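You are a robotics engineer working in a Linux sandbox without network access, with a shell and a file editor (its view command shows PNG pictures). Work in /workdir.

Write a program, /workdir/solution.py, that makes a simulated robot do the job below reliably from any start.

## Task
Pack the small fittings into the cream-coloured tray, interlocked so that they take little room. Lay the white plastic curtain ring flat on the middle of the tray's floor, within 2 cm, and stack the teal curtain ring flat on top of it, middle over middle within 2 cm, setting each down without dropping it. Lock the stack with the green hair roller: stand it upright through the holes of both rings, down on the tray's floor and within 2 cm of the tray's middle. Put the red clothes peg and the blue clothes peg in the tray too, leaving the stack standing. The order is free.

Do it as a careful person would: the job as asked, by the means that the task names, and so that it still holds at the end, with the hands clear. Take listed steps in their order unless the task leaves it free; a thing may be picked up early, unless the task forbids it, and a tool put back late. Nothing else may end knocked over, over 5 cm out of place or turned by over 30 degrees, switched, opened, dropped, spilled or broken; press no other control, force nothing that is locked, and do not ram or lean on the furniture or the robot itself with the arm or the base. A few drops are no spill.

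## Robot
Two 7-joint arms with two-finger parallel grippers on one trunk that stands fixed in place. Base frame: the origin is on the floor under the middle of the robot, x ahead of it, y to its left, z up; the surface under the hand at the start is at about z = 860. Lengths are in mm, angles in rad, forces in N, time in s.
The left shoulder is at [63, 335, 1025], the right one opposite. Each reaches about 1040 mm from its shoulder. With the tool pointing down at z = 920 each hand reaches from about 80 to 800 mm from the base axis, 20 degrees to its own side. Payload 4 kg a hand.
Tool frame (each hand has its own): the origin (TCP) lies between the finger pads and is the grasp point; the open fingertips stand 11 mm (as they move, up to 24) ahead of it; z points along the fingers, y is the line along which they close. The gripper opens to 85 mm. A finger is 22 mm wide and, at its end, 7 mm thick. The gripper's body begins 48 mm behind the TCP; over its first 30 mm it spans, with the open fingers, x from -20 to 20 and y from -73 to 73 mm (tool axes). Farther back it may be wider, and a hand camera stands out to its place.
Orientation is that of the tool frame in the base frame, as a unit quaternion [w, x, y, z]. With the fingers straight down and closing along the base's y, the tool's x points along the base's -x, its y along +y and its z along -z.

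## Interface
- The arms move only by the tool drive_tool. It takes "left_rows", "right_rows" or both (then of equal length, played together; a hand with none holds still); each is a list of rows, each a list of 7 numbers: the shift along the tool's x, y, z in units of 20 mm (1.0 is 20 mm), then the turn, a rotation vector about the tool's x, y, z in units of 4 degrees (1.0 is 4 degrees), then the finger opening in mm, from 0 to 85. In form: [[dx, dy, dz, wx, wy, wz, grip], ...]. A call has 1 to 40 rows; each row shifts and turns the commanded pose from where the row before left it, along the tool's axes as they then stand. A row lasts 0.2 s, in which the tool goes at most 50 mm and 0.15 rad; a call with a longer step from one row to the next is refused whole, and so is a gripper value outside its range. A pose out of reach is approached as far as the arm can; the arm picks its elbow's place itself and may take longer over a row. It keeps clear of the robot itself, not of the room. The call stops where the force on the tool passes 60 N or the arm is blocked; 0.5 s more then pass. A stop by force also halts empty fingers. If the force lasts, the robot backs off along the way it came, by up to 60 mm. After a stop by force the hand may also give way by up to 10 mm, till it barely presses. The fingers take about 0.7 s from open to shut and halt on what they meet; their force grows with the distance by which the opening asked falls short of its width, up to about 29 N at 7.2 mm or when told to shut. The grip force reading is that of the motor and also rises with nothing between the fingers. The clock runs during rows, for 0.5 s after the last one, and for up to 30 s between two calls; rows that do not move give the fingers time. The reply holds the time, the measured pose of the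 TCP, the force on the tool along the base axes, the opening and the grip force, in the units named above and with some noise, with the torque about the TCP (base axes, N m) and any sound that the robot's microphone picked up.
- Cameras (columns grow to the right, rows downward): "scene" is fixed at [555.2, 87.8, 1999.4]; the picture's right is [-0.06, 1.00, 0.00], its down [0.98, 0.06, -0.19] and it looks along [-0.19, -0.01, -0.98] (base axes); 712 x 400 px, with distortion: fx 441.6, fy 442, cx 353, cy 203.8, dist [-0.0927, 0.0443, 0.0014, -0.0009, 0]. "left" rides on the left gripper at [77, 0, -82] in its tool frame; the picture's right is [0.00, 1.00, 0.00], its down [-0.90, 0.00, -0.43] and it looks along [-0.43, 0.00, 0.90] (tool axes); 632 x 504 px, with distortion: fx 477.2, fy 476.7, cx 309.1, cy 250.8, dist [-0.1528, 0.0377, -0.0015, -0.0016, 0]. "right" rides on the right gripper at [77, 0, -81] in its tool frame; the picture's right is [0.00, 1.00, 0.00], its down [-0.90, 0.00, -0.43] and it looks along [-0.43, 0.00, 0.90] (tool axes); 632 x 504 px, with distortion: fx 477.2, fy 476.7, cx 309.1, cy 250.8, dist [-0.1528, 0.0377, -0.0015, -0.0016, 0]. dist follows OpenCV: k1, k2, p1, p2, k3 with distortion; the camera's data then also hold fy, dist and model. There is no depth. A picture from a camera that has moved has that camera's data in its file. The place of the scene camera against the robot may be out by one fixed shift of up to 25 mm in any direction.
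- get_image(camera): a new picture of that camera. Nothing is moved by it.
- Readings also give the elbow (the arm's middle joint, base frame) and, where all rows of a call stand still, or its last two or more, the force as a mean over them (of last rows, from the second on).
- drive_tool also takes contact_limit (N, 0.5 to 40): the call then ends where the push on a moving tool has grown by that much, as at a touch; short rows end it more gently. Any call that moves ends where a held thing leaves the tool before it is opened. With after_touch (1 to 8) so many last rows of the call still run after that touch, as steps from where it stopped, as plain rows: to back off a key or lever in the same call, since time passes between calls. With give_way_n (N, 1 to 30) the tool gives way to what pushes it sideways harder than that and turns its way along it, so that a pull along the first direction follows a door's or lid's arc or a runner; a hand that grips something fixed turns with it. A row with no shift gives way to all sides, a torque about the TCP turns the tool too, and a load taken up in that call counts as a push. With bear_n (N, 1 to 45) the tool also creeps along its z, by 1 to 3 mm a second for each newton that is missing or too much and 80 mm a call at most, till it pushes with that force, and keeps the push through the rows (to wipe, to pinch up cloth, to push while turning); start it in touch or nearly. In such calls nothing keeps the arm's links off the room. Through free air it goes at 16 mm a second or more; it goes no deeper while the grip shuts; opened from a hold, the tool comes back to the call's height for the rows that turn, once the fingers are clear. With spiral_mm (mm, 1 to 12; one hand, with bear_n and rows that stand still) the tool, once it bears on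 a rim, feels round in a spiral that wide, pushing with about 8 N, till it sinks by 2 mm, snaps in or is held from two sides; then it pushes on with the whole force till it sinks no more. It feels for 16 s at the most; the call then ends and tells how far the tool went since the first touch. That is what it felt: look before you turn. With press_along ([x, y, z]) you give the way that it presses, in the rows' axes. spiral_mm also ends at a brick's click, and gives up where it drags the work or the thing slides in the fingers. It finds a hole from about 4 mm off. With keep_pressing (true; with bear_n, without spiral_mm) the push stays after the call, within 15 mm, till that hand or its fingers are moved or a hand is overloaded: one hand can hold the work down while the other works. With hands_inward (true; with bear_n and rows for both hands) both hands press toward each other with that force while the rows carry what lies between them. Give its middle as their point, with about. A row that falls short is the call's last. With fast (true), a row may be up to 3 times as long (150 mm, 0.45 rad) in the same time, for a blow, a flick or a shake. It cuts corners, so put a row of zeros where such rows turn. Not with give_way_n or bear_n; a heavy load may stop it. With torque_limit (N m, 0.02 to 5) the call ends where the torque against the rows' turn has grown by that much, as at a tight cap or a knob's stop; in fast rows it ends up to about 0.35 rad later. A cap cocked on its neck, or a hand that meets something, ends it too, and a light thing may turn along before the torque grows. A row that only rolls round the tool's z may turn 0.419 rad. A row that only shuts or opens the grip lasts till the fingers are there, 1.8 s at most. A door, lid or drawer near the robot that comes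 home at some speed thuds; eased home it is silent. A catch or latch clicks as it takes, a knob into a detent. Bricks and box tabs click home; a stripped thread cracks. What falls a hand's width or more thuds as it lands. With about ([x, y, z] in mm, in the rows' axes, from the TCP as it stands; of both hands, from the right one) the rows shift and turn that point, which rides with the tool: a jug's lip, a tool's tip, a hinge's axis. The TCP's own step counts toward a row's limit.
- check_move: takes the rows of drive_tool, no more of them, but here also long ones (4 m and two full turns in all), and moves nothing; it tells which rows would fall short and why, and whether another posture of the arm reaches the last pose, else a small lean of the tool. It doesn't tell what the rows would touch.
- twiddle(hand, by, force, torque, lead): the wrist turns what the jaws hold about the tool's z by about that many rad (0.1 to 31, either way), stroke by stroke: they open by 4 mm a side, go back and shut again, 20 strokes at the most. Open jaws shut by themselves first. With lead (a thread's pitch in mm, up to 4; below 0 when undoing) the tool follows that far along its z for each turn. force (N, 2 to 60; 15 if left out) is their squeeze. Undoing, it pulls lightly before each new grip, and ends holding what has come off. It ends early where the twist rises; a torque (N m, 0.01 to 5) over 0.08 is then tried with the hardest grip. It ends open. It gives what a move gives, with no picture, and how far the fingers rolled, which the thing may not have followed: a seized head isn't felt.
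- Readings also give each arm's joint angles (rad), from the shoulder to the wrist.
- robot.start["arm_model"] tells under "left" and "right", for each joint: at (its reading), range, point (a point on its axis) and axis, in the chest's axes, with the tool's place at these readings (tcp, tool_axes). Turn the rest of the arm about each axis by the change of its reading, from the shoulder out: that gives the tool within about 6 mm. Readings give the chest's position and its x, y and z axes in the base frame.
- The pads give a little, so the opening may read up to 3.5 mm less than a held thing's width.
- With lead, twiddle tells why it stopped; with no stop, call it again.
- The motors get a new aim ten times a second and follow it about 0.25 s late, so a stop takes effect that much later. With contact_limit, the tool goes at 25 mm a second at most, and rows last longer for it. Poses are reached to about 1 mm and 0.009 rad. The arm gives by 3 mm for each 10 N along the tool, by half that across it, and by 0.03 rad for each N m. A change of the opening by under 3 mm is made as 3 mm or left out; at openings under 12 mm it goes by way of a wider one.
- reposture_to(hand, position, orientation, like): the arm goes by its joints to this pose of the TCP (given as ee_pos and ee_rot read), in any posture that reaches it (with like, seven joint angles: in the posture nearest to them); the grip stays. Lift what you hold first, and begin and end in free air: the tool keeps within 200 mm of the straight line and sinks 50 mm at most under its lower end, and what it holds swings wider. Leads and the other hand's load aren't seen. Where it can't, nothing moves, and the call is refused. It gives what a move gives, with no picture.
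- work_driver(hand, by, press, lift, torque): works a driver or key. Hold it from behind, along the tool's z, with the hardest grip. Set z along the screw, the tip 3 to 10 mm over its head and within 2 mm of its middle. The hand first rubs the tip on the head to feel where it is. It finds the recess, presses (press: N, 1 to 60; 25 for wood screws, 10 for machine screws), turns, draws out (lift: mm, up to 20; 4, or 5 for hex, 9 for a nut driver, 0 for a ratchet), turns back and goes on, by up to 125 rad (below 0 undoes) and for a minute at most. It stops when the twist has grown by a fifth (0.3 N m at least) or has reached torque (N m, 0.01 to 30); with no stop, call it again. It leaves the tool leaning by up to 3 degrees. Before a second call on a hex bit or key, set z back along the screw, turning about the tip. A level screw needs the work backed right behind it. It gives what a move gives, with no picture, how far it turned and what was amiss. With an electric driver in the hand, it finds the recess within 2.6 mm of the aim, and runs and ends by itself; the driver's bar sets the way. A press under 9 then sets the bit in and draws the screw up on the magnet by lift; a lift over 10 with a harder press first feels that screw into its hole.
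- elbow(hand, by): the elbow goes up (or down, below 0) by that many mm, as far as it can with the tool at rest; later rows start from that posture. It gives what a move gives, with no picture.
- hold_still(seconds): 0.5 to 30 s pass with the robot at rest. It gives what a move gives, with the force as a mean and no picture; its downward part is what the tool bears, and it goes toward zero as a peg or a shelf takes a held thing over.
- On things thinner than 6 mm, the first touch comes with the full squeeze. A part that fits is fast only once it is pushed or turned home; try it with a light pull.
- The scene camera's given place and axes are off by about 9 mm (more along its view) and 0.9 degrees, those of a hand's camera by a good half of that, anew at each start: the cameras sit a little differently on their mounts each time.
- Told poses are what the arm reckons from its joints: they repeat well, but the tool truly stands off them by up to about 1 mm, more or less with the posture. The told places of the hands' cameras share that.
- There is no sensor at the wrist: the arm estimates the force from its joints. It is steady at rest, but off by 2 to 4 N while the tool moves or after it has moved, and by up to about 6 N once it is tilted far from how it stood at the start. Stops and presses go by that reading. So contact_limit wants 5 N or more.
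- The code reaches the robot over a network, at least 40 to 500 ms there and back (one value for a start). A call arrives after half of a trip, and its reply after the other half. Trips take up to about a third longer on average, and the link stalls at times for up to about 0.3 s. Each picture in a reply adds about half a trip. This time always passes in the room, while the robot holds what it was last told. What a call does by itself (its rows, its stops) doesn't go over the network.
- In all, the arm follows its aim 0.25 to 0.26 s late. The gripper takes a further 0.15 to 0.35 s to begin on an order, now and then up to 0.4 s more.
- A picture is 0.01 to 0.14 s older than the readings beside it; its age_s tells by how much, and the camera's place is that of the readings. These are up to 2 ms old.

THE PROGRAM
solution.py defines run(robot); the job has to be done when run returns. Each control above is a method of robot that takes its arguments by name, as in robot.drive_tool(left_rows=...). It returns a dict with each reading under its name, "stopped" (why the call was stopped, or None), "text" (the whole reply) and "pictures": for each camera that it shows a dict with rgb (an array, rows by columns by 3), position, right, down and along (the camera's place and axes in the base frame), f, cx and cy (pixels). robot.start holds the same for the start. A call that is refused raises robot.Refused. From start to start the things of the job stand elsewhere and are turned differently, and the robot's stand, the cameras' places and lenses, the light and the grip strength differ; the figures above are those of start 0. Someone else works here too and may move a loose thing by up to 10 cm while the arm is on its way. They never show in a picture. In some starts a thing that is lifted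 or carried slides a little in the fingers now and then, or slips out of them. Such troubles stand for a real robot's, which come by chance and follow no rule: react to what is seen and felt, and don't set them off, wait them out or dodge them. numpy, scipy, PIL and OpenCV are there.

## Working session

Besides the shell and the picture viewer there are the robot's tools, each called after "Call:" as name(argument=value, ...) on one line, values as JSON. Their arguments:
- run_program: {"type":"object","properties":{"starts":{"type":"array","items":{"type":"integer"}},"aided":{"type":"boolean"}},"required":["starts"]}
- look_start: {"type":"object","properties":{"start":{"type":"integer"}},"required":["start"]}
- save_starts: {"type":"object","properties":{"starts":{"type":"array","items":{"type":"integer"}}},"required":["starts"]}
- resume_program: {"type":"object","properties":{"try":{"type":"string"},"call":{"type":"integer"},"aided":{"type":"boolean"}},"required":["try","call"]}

Start 0 reads:
t: 0.0
left_ee_pos: [347.8, 144.0, 1187.8]
left_ee_rot: [0.0, 0.0, 1.0, 0.0]
left_contact_force: [0.0, 0.0, 0.0]
left_wrist_torque: [0.0, 0.0, 0.0]
left_width: 85.2
left_finger_force: 0.1
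left_joint angles: [0.506, 0.08, -0.072, 1.321, 0.007, 1.74, 2.564]
left_elbow: [91.9, 319.0, 1444.0]
right_ee_pos: [355.2, -124.1, 1158.2]
right_ee_rot: [0.0, 0.0, 1.0, 0.0]
right_contact_force: [0.0, 0.0, 0.0]
right_wrist_torque: [0.0, 0.0, 0.0]
right_width: 85.2
right_finger_force: 0.0
right_joint angles: [0.552, 0.112, -0.063, 1.381, 0.007, 1.649, 2.527]
right_elbow: [103.1, -310.0, 1443.2]
chest position: [0.0, 0.0, 1024.9]
chest axes: [[1.0, -0.0002, 0.0], [0.0002, 1.0, 0.0], [0.0, 0.0, 1.0]]
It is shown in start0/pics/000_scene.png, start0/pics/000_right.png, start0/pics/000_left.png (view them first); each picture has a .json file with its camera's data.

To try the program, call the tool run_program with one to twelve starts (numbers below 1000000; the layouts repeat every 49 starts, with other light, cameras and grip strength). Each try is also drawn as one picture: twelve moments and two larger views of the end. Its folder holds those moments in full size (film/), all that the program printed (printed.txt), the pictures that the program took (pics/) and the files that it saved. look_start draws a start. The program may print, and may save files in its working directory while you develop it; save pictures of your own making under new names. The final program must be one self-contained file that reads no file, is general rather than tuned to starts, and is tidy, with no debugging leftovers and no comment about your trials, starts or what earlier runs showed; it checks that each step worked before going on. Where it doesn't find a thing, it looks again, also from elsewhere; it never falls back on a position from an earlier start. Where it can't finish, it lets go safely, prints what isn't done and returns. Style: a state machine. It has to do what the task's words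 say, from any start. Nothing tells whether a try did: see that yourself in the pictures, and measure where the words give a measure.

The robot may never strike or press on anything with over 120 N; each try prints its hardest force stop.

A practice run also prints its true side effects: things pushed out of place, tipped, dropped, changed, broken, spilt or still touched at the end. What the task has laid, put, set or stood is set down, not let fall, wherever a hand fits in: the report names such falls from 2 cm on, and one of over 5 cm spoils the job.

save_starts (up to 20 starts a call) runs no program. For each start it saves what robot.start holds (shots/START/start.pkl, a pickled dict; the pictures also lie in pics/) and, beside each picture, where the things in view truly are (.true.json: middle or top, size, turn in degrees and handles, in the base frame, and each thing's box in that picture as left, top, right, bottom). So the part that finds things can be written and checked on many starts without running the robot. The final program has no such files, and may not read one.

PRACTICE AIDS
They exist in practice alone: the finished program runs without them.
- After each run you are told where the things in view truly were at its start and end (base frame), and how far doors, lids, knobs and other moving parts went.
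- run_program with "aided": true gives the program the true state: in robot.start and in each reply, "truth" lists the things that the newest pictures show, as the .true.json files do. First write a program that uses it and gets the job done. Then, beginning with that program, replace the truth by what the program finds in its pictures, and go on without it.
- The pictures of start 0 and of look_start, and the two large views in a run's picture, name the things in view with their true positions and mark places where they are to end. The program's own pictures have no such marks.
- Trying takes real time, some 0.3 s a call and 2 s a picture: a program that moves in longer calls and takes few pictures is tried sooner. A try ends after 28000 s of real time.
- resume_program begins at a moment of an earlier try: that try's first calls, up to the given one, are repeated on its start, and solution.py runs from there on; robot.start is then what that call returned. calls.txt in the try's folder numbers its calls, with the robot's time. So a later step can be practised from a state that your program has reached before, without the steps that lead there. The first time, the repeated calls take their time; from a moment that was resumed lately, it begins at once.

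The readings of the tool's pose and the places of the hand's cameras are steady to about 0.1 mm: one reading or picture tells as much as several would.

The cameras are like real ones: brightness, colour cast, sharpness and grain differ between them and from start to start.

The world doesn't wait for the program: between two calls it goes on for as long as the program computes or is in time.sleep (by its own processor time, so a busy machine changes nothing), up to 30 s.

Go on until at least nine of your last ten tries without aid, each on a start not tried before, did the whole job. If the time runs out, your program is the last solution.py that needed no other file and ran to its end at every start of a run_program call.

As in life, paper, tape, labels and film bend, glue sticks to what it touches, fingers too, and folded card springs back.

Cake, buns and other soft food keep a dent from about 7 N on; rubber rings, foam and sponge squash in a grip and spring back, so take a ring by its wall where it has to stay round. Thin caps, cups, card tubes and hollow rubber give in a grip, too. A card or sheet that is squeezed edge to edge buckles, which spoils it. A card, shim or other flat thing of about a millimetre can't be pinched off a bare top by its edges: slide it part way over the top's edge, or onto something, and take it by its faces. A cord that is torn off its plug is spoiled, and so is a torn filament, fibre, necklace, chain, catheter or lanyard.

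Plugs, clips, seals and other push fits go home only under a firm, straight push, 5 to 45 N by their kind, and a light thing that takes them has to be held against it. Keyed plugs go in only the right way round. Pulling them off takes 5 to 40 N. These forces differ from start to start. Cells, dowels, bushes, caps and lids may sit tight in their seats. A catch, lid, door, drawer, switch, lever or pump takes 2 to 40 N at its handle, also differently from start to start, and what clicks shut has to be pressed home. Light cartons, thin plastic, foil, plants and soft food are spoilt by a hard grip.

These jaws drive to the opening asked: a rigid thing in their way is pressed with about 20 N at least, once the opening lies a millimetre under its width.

```bash
cd /workdir; ls -laR . | head -50; cat start0/pics/*.json; nproc; free -g; python3 -c "import cv2, scipy, numpy; print(cv2.__version__, scipy.__version__, numpy.__version__)"; pip list 2>/dev/null
```

```text
.:
total 16
drwxr-xr-x  4 agent agent 4096 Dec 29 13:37 .
drwxr-xr-x 22 root  root  4096 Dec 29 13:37 ..
drwxr-xr-x  2 agent agent 4096 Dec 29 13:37 pics
drwxr-xr-x  3 agent agent 4096 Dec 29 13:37 start0

./pics:
total 8
drwxr-xr-x 2 agent agent 4096 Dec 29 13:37 .
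drwxr-xr-x 4 agent agent 4096 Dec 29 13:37 ..

./start0:
total 12
drwxr-xr-x 3 agent agent 4096 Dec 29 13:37 .
drwxr-xr-x 4 agent agent 4096 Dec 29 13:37 ..
drwxr-xr-x 2 agent agent 4096 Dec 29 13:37 pics

./start0/pics:
total 1296
drwxr-xr-x 2 agent agent   4096 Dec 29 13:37 .
drwxr-xr-x 3 agent agent   4096 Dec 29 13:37 ..
-rw-r--r-- 1 agent agent    272 Jan  1  1970 000_left.json
-rw-r--r-- 1 agent agent 452374 Jan  1  1970 000_left.png
-rw-r--r-- 1 agent agent    273 Jan  1  1970 000_right.json
-rw-r--r-- 1 agent agent 381235 Jan  1  1970 000_right.png
-rw-r--r-- 1 agent agent    271 Jan  1  1970 000_scene.json
-rw-r--r-- 1 agent agent 466915 Jan  1  1970 000_scene.png
{"position": [269.7, 143.9, 1270.0], "right": [0.0005, 1.0, 0.003], "down": [0.9029, -0.0017, 0.4299], "along": [0.4299, 0.0025, -0.9029], "f": 477.2, "cx": 309.1, "cy": 250.8, "fy": 476.7, "dist": [-0.1528, 0.0377, -0.0015, -0.0016, 0], "model": "radial", "age_s": 0.022}{"position": [278.5, -124.7, 1239.3], "right": [0.0009, 1.0, 0.0025], "down": [0.9027, -0.002, 0.4303], "along": [0.4303, 0.0018, -0.9027], "f": 477.2, "cx": 309.1, "cy": 250.8, "fy": 476.7, "dist": [-0.1528, 0.0377, -0.0015, -0.0016, 0], "model": "radial", "age_s": 0.038}{"position": [555.2, 87.8, 1999.4], "right": [-0.0559, 0.9984, 0.0], "down": [0.981, 0.055, -0.186], "along": [-0.1857, -0.0104, -0.9826], "f": 441.6, "cx": 353.0, "cy": 203.8, "fy": 442.0, "dist": [-0.0927, 0.0443, 0.0014, -0.0009, 0], "model": "radial", "age_s": 0.099}2
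               total        used        free      shared  buff/cache   available
Mem:               3           0           3           0           0           3
Swap:              0           0           0
4.12.0 1.16.1 2.3.5
```

View /workdir/start0/pics/000_scene.png

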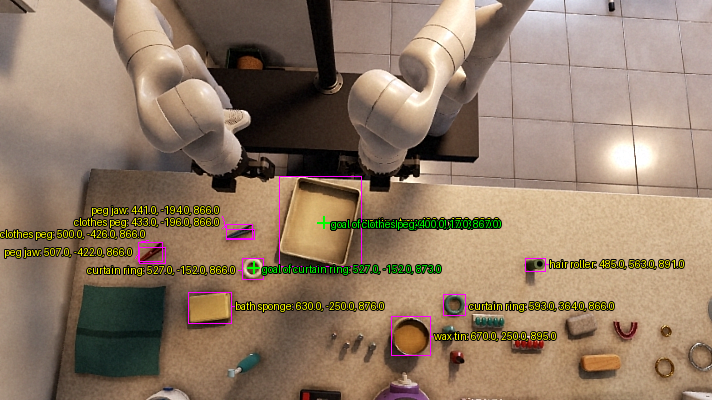

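View /workdir/start0/pics/000_right.png

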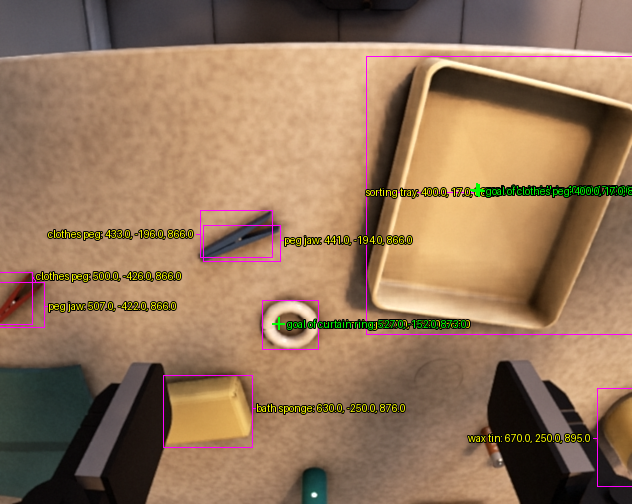

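View /workdir/start0/pics/000_left.png

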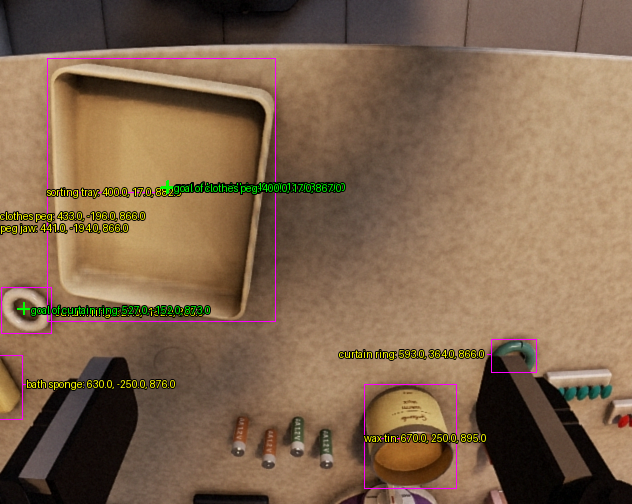

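Call:
save_starts(starts=[0,1,2,3,4,5,6,7,8,9,10,11,12,13,14,15,16,17,18,19])

```text
shots/0: start.pkl, pics/000_scene.true.json, pics/000_right.true.json, pics/000_left.true.json
shots/1: start.pkl, pics/000_scene.true.json, pics/000_right.true.json, pics/000_left.true.json
shots/2: start.pkl, pics/000_scene.true.json, pics/000_right.true.json, pics/000_left.true.json
shots/3: start.pkl, pics/000_scene.true.json, pics/000_right.true.json, pics/000_left.true.json
shots/4: start.pkl, pics/000_scene.true.json, pics/000_right.true.json, pics/000_left.true.json
shots/5: start.pkl, pics/000_scene.true.json, pics/000_right.true.json, pics/000_left.true.json
shots/6: start.pkl, pics/000_scene.true.json, pics/000_right.true.json, pics/000_left.true.json
shots/7: start.pkl, pics/000_scene.true.json, pics/000_right.true.json, pics/000_left.true.json
shots/8: start.pkl, pics/000_scene.true.json, pics/000_right.true.json, pics/000_left.true.json
shots/9: start.pkl, pics/000_scene.true.json, pics/000_right.true.json, pics/000_left.true.json
shots/10: start.pkl, pics/000_scene.true.json, pics/000_right.true.json, pics/000_left.true.json
shots/11: start.pkl, pics/000_scene.true.json, pics/000_right.true.json, pics/000_left.true.json
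shots/12: start.pkl, pics/000_scene.true.json, pics/000_right.true.json, pics/000_left.true.json
shots/13: start.pkl, pics/000_scene.true.json, pics/000_right.true.json, pics/000_left.true.json
shots/14: start.pkl, pics/000_scene.true.json, pics/000_right.true.json, pics/000_left.true.json
shots/15: start.pkl, pics/000_scene.true.json, pics/000_right.true.json, pics/000_left.true.json
shots/16: start.pkl, pics/000_scene.true.json, pics/000_right.true.json, pics/000_left.true.json
shots/17: start.pkl, pics/000_scene.true.json, pics/000_right.true.json, pics/000_left.true.json
shots/18: start.pkl, pics/000_scene.true.json, pics/000_right.true.json, pics/000_left.true.json
shots/19: start.pkl, pics/000_scene.true.json, pics/000_right.true.json, pics/000_left.true.json
```

```bash
cd /workdir; ls -la shots/0 shots/0/pics; cat shots/0/pics/000_scene.true.json; echo; python3 -c "
import pickle
d=pickle.load(open('shots/0/start.pkl','rb'))
for k,v in d.items():
    if k=='pictures':
        for c,p in v.items(): print(c,{a:(b.shape if a=='rgb' else b) for a,b in p.items()})
    else: print(k,repr(v))
"
```

```text
shots/0:
total 2720
drwxr-xr-x  3 agent agent    4096 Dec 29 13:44 .
drwxr-xr-x 22 agent agent    4096 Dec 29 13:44 ..
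drwxr-xr-x  2 agent agent    4096 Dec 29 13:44 pics
-rw-r--r--  1 agent agent 2770545 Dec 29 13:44 start.pkl

shots/0/pics:
total 1332
drwxr-xr-x 2 agent agent   4096 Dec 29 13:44 .
drwxr-xr-x 3 agent agent   4096 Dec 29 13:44 ..
-rw-r--r-- 1 agent agent    272 Jan  1  1970 000_left.json
-rw-r--r-- 1 agent agent 467568 Jan  1  1970 000_left.png
-rw-r--r-- 1 agent agent   1900 Jan  1  1970 000_left.true.json
-rw-r--r-- 1 agent agent    273 Jan  1  1970 000_right.json
-rw-r--r-- 1 agent agent 383580 Jan  1  1970 000_right.png
-rw-r--r-- 1 agent agent   1932 Jan  1  1970 000_right.true.json
-rw-r--r-- 1 agent agent    271 Jan  1  1970 000_scene.json
-rw-r--r-- 1 agent agent 471991 Jan  1  1970 000_scene.png
-rw-r--r-- 1 agent agent   1994 Jan  1  1970 000_scene.true.json
{"time_s": 0.0, "things": [{"name": "curtain ring", "centre": [527.0, -152.0, 866.0], "size": [54.0, 47.0, 12.0], "yaw": -85.0, "tilt": 0, "foot_top_z": [860.0, 872.0], "box": [242, 258, 263, 279]}, {"name": "sorting tray", "top": [400.0, 17.0, 864.0], "size": [158.0, 188.0], "yaw": 80.0}, {"name": "curtain ring", "centre": [593.0, 364.0, 866.0], "size": [54.0, 47.0, 12.0], "yaw": 170.0, "tilt": 0, "foot_top_z": [860.0, 872.0], "box": [443, 294, 465, 315]}, {"name": "hair roller", "centre": [485.0, 563.0, 891.0], "size": [28.0, 24.0, 62.0], "yaw": -11.0, "tilt": 0, "foot_top_z": [860.0, 922.0], "box": [525, 258, 545, 271]}, {"name": "clothes peg", "centre": [500.0, -426.0, 866.0], "size": [72.0, 8.0, 12.0], "yaw": -50.0, "tilt": 0, "foot_top_z": [860.0, 872.0], "box": [138, 242, 162, 261]}, {"name": "sorting tray", "centre": [400.0, 17.0, 882.0], "size": [170.0, 200.0, 45.0], "yaw": 80.0, "tilt": 0, "foot_top_z": [860.0, 905.0], "box": [279, 176, 361, 266]}, {"name": "clothes peg", "centre": [433.0, -196.0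, 866.0], "size": [72.0, 8.0, 12.0], "yaw": -64.0, "tilt": 0, "foot_top_z": [860.0, 872.0], "box": [226, 224, 252, 238]}, {"name": "peg jaw", "centre": [441.0, -194.0, 866.0], "handles": [[431.0, -164.0, 866.0]], "moves": "turns", "axis": [0.0, 0.0, 1.0], "pivot": [437.0, -194.0, 866.0], "now": -0.0, "shut_open": [0.0, 18.0], "box": [226, 229, 254, 239]}, {"name": "bath sponge", "centre": [630.0, -250.0, 876.0], "corners": [[668.0, -292.0, 881.0], [651.0, -198.0, 880.0], [592.0, -208.0, 880.0], [609.0, -302.0, 880.0]], "top_z": 892.0, "box": [188, 292, 231, 323]}, {"name": "peg jaw", "centre": [507.0, -422.0, 866.0], "handles": [[490.0, -395.0, 866.0]], "moves": "turns", "axis": [0.0, 0.0, 1.0], "pivot": [503.0, -423.0, 866.0], "now": -0.0, "shut_open": [0.0, 18.0], "box": [139, 247, 165, 263]}, {"name": "wax tin", "centre": [670.0, 250.0, 895.0], "size": [86.0, 86.0, 70.0], "yaw": -90.0, "tilt": 0, "foot_top_z": [860.0, 930.0], "box": [391, 316, 430, 355]}]}
stopped None
text 't: 0.0\nleft_ee_pos: [347.8, 144.0, 1187.8]\nleft_ee_rot: [0.0, 0.0, 1.0, 0.0]\nleft_contact_force: [0.0, 0.0, 0.0]\nleft_wrist_torque: [0.0, 0.0, 0.0]\nleft_width: 85.2\nleft_finger_force: 0.1\nleft_joint angles: [0.506, 0.08, -0.072, 1.321, 0.007, 1.74, 2.564]\nleft_elbow: [91.9, 319.0, 1444.0]\nright_ee_pos: [355.2, -124.1, 1158.2]\nright_ee_rot: [0.0, 0.0, 1.0, 0.0]\nright_contact_force: [0.0, 0.0, 0.0]\nright_wrist_torque: [0.0, 0.0, 0.0]\nright_width: 85.2\nright_finger_force: 0.0\nright_joint angles: [0.552, 0.112, -0.063, 1.381, 0.007, 1.649, 2.527]\nright_elbow: [103.1, -310.0, 1443.2]\nchest position: [0.0, 0.0, 1024.9]\nchest axes: [[1.0, -0.0002, 0.0], [0.0002, 1.0, 0.0], [0.0, 0.0, 1.0]]'
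t 0.0
left_ee_pos [347.8, 144.0, 1187.8]
left_ee_rot [0.0, 0.0, 1.0, 0.0]
left_contact_force [0.0, 0.0, 0.0]
left_wrist_torque [0.0, 0.0, 0.0]
left_width 85.2
left_finger_force 0.1
left_joint angles [0.506, 0.08, -0.072, 1.321, 0.007, 1.74, 2.564]
left_elbow [91.9, 319.0, 1444.0]
right_ee_pos [355.2, -124.1, 1158.2]
right_ee_rot [0.0, 0.0, 1.0, 0.0]
right_contact_force [0.0, 0.0, 0.0]
right_wrist_torque [0.0, 0.0, 0.0]
right_width 85.2
right_finger_force 0.0
right_joint angles [0.552, 0.112, -0.063, 1.381, 0.007, 1.649, 2.527]
right_elbow [103.1, -310.0, 1443.2]
chest position [0.0, 0.0, 1024.9]
chest axes [[1.0, -0.0002, 0.0], [0.0002, 1.0, 0.0], [0.0, 0.0, 1.0]]
scene {'position': array([ 555.2,   87.8, 1999.4]), 'right': array([-0.0559,  0.9984,  0.    ]), 'down': array([ 0.981,  0.055, -0.186]), 'along': array([-0.1857, -0.0104, -0.9826]), 'f': 441.6, 'cx': 353.0, 'cy': 203.8, 'fy': 442.0, 'dist': array([-0.0927,  0.0443,  0.0014, -0.0009,  0.    ]), 'model': 'radial', 'age_s': 0.099, 'rgb': (400, 712, 3)}
right {'position': array([ 278.5, -124.7, 1239.3]), 'right': array([9.0e-04, 1.0e+00, 2.5e-03]), 'down': array([ 0.9027, -0.002 ,  0.4303]), 'along': array([ 0.4303,  0.0018, -0.9027]), 'f': 477.2, 'cx': 309.1, 'cy': 250.8, 'fy': 476.7, 'dist': array([-0.1528,  0.0377, -0.0015, -0.0016,  0.    ]), 'model': 'radial', 'age_s': 0.038, 'rgb': (504, 632, 3)}
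left {'position': array([ 269.7,  143.9, 1270. ]), 'right': array([5.e-04, 1.e+00, 3.e-03]), 'down': array([ 0.9029, -0.0017,  0.4299]), 'along': array([ 0.4299,  0.0025, -0.9029]), 'f': 477.2, 'cx': 309.1, 'cy': 250.8, 'fy': 476.7, 'dist': array([-0.1528,  0.0377, -0.0015, -0.0016,  0.    ]), 'model': 'radial', 'age_s': 0.022, 'rgb': (504, 632, 3)}
arm_model {'left': {'at': [0.50649, 0.08029, -0.07243, 1.32104, 0.00646, 1.74079, 2.56337], 'range': [[-3.05433, 3.05433], [-2.19911, 2.19911], [-3.05433, 3.05433], [0.03491, 2.53073], [-3.05433, 3.05433], [-2.04204, 2.04204], [-3.05433, 3.05433]], 'point': [[60.0, 330.0, -128.4], [62.6, 334.7, 0.0], [80.5, 332.1, 209.7], [91.7, 318.6, 419.4], [260.4, 201.0, 454.7], [347.7, 143.9, 472.5], [347.6, 143.8, 305.1]], 'axis': [[0.0, 0.0, -1.0], [0.4851, 0.8744, 0.0], [0.0702, -0.0389, 0.9968], [0.5469, 0.8372, -0.0058], [0.8257, -0.5382, 0.1688], [0.546, 0.8378, 0.0006], [0.0, 0.0007, -1.0]], 'slides': [False, False, False, False, False, False, False], 'tcp': [347.6, 143.9, 163.0], 'tool_axes': [[-1.0, -0.0006, 0.0], [-0.0006, 1.0, 0.0007], [0.0, 0.0007, -1.0]]}, 'right': {'at': [0.55205, 0.11257, -0.06266, 1.38021, 0.00698, 1.64881, 2.52793], 'range': [[-3.05433, 3.05433], [-2.19911, 2.19911], [-3.05433, 3.05433], [0.03491, 2.53073], [-3.05433, 3.05433], [-2.04204, 2.04204], [-3.05433, 3.05433]], 'point': [[60.0, -330.0, -128.4], [62.8, -334.6, 0.0], [86.3, -327.6, 209.0], [102.7, -310.0, 418.1], [268.9, -185.1, 434.5], [355.1, -124.2, 442.8], [355.1, -124.0, 275.3]], 'axis': [[0.0, 0.0, 1.0], [-0.5244, 0.8514, 0.0], [-0.0956, -0.0589, -0.9937], [-0.5764, 0.8171, 0.007], [-0.815, -0.5742, -0.0781], [-0.576, 0.8175, 0.0001], [-0.0001, -0.0002, 1.0]], 'slides': [False, False, False, False, False, False, False], 'tcp': [355.1, -124.0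, 133.3], 'tool_axes': [[-1.0, -0.0001, -0.0001], [-0.0001, 1.0, 0.0002], [0.0001, 0.0002, -1.0]]}}
```

Call:
save_starts(starts=[20,21,22,23,24,25,26,27,28,29])

```text
shots/20: start.pkl, pics/000_scene.true.json, pics/000_right.true.json, pics/000_left.true.json
shots/21: start.pkl, pics/000_scene.true.json, pics/000_right.true.json, pics/000_left.true.json
shots/22: start.pkl, pics/000_scene.true.json, pics/000_right.true.json, pics/000_left.true.json
shots/23: start.pkl, pics/000_scene.true.json, pics/000_right.true.json, pics/000_left.true.json
shots/24: start.pkl, pics/000_scene.true.json, pics/000_right.true.json, pics/000_left.true.json
shots/25: start.pkl, pics/000_scene.true.json, pics/000_right.true.json, pics/000_left.true.json
shots/26: start.pkl, pics/000_scene.true.json, pics/000_right.true.json, pics/000_left.true.json
shots/27: start.pkl, pics/000_scene.true.json, pics/000_right.true.json, pics/000_left.true.json
shots/28: start.pkl, pics/000_scene.true.json, pics/000_right.true.json, pics/000_left.true.json
shots/29: start.pkl, pics/000_scene.true.json, pics/000_right.true.json, pics/000_left.true.json
```

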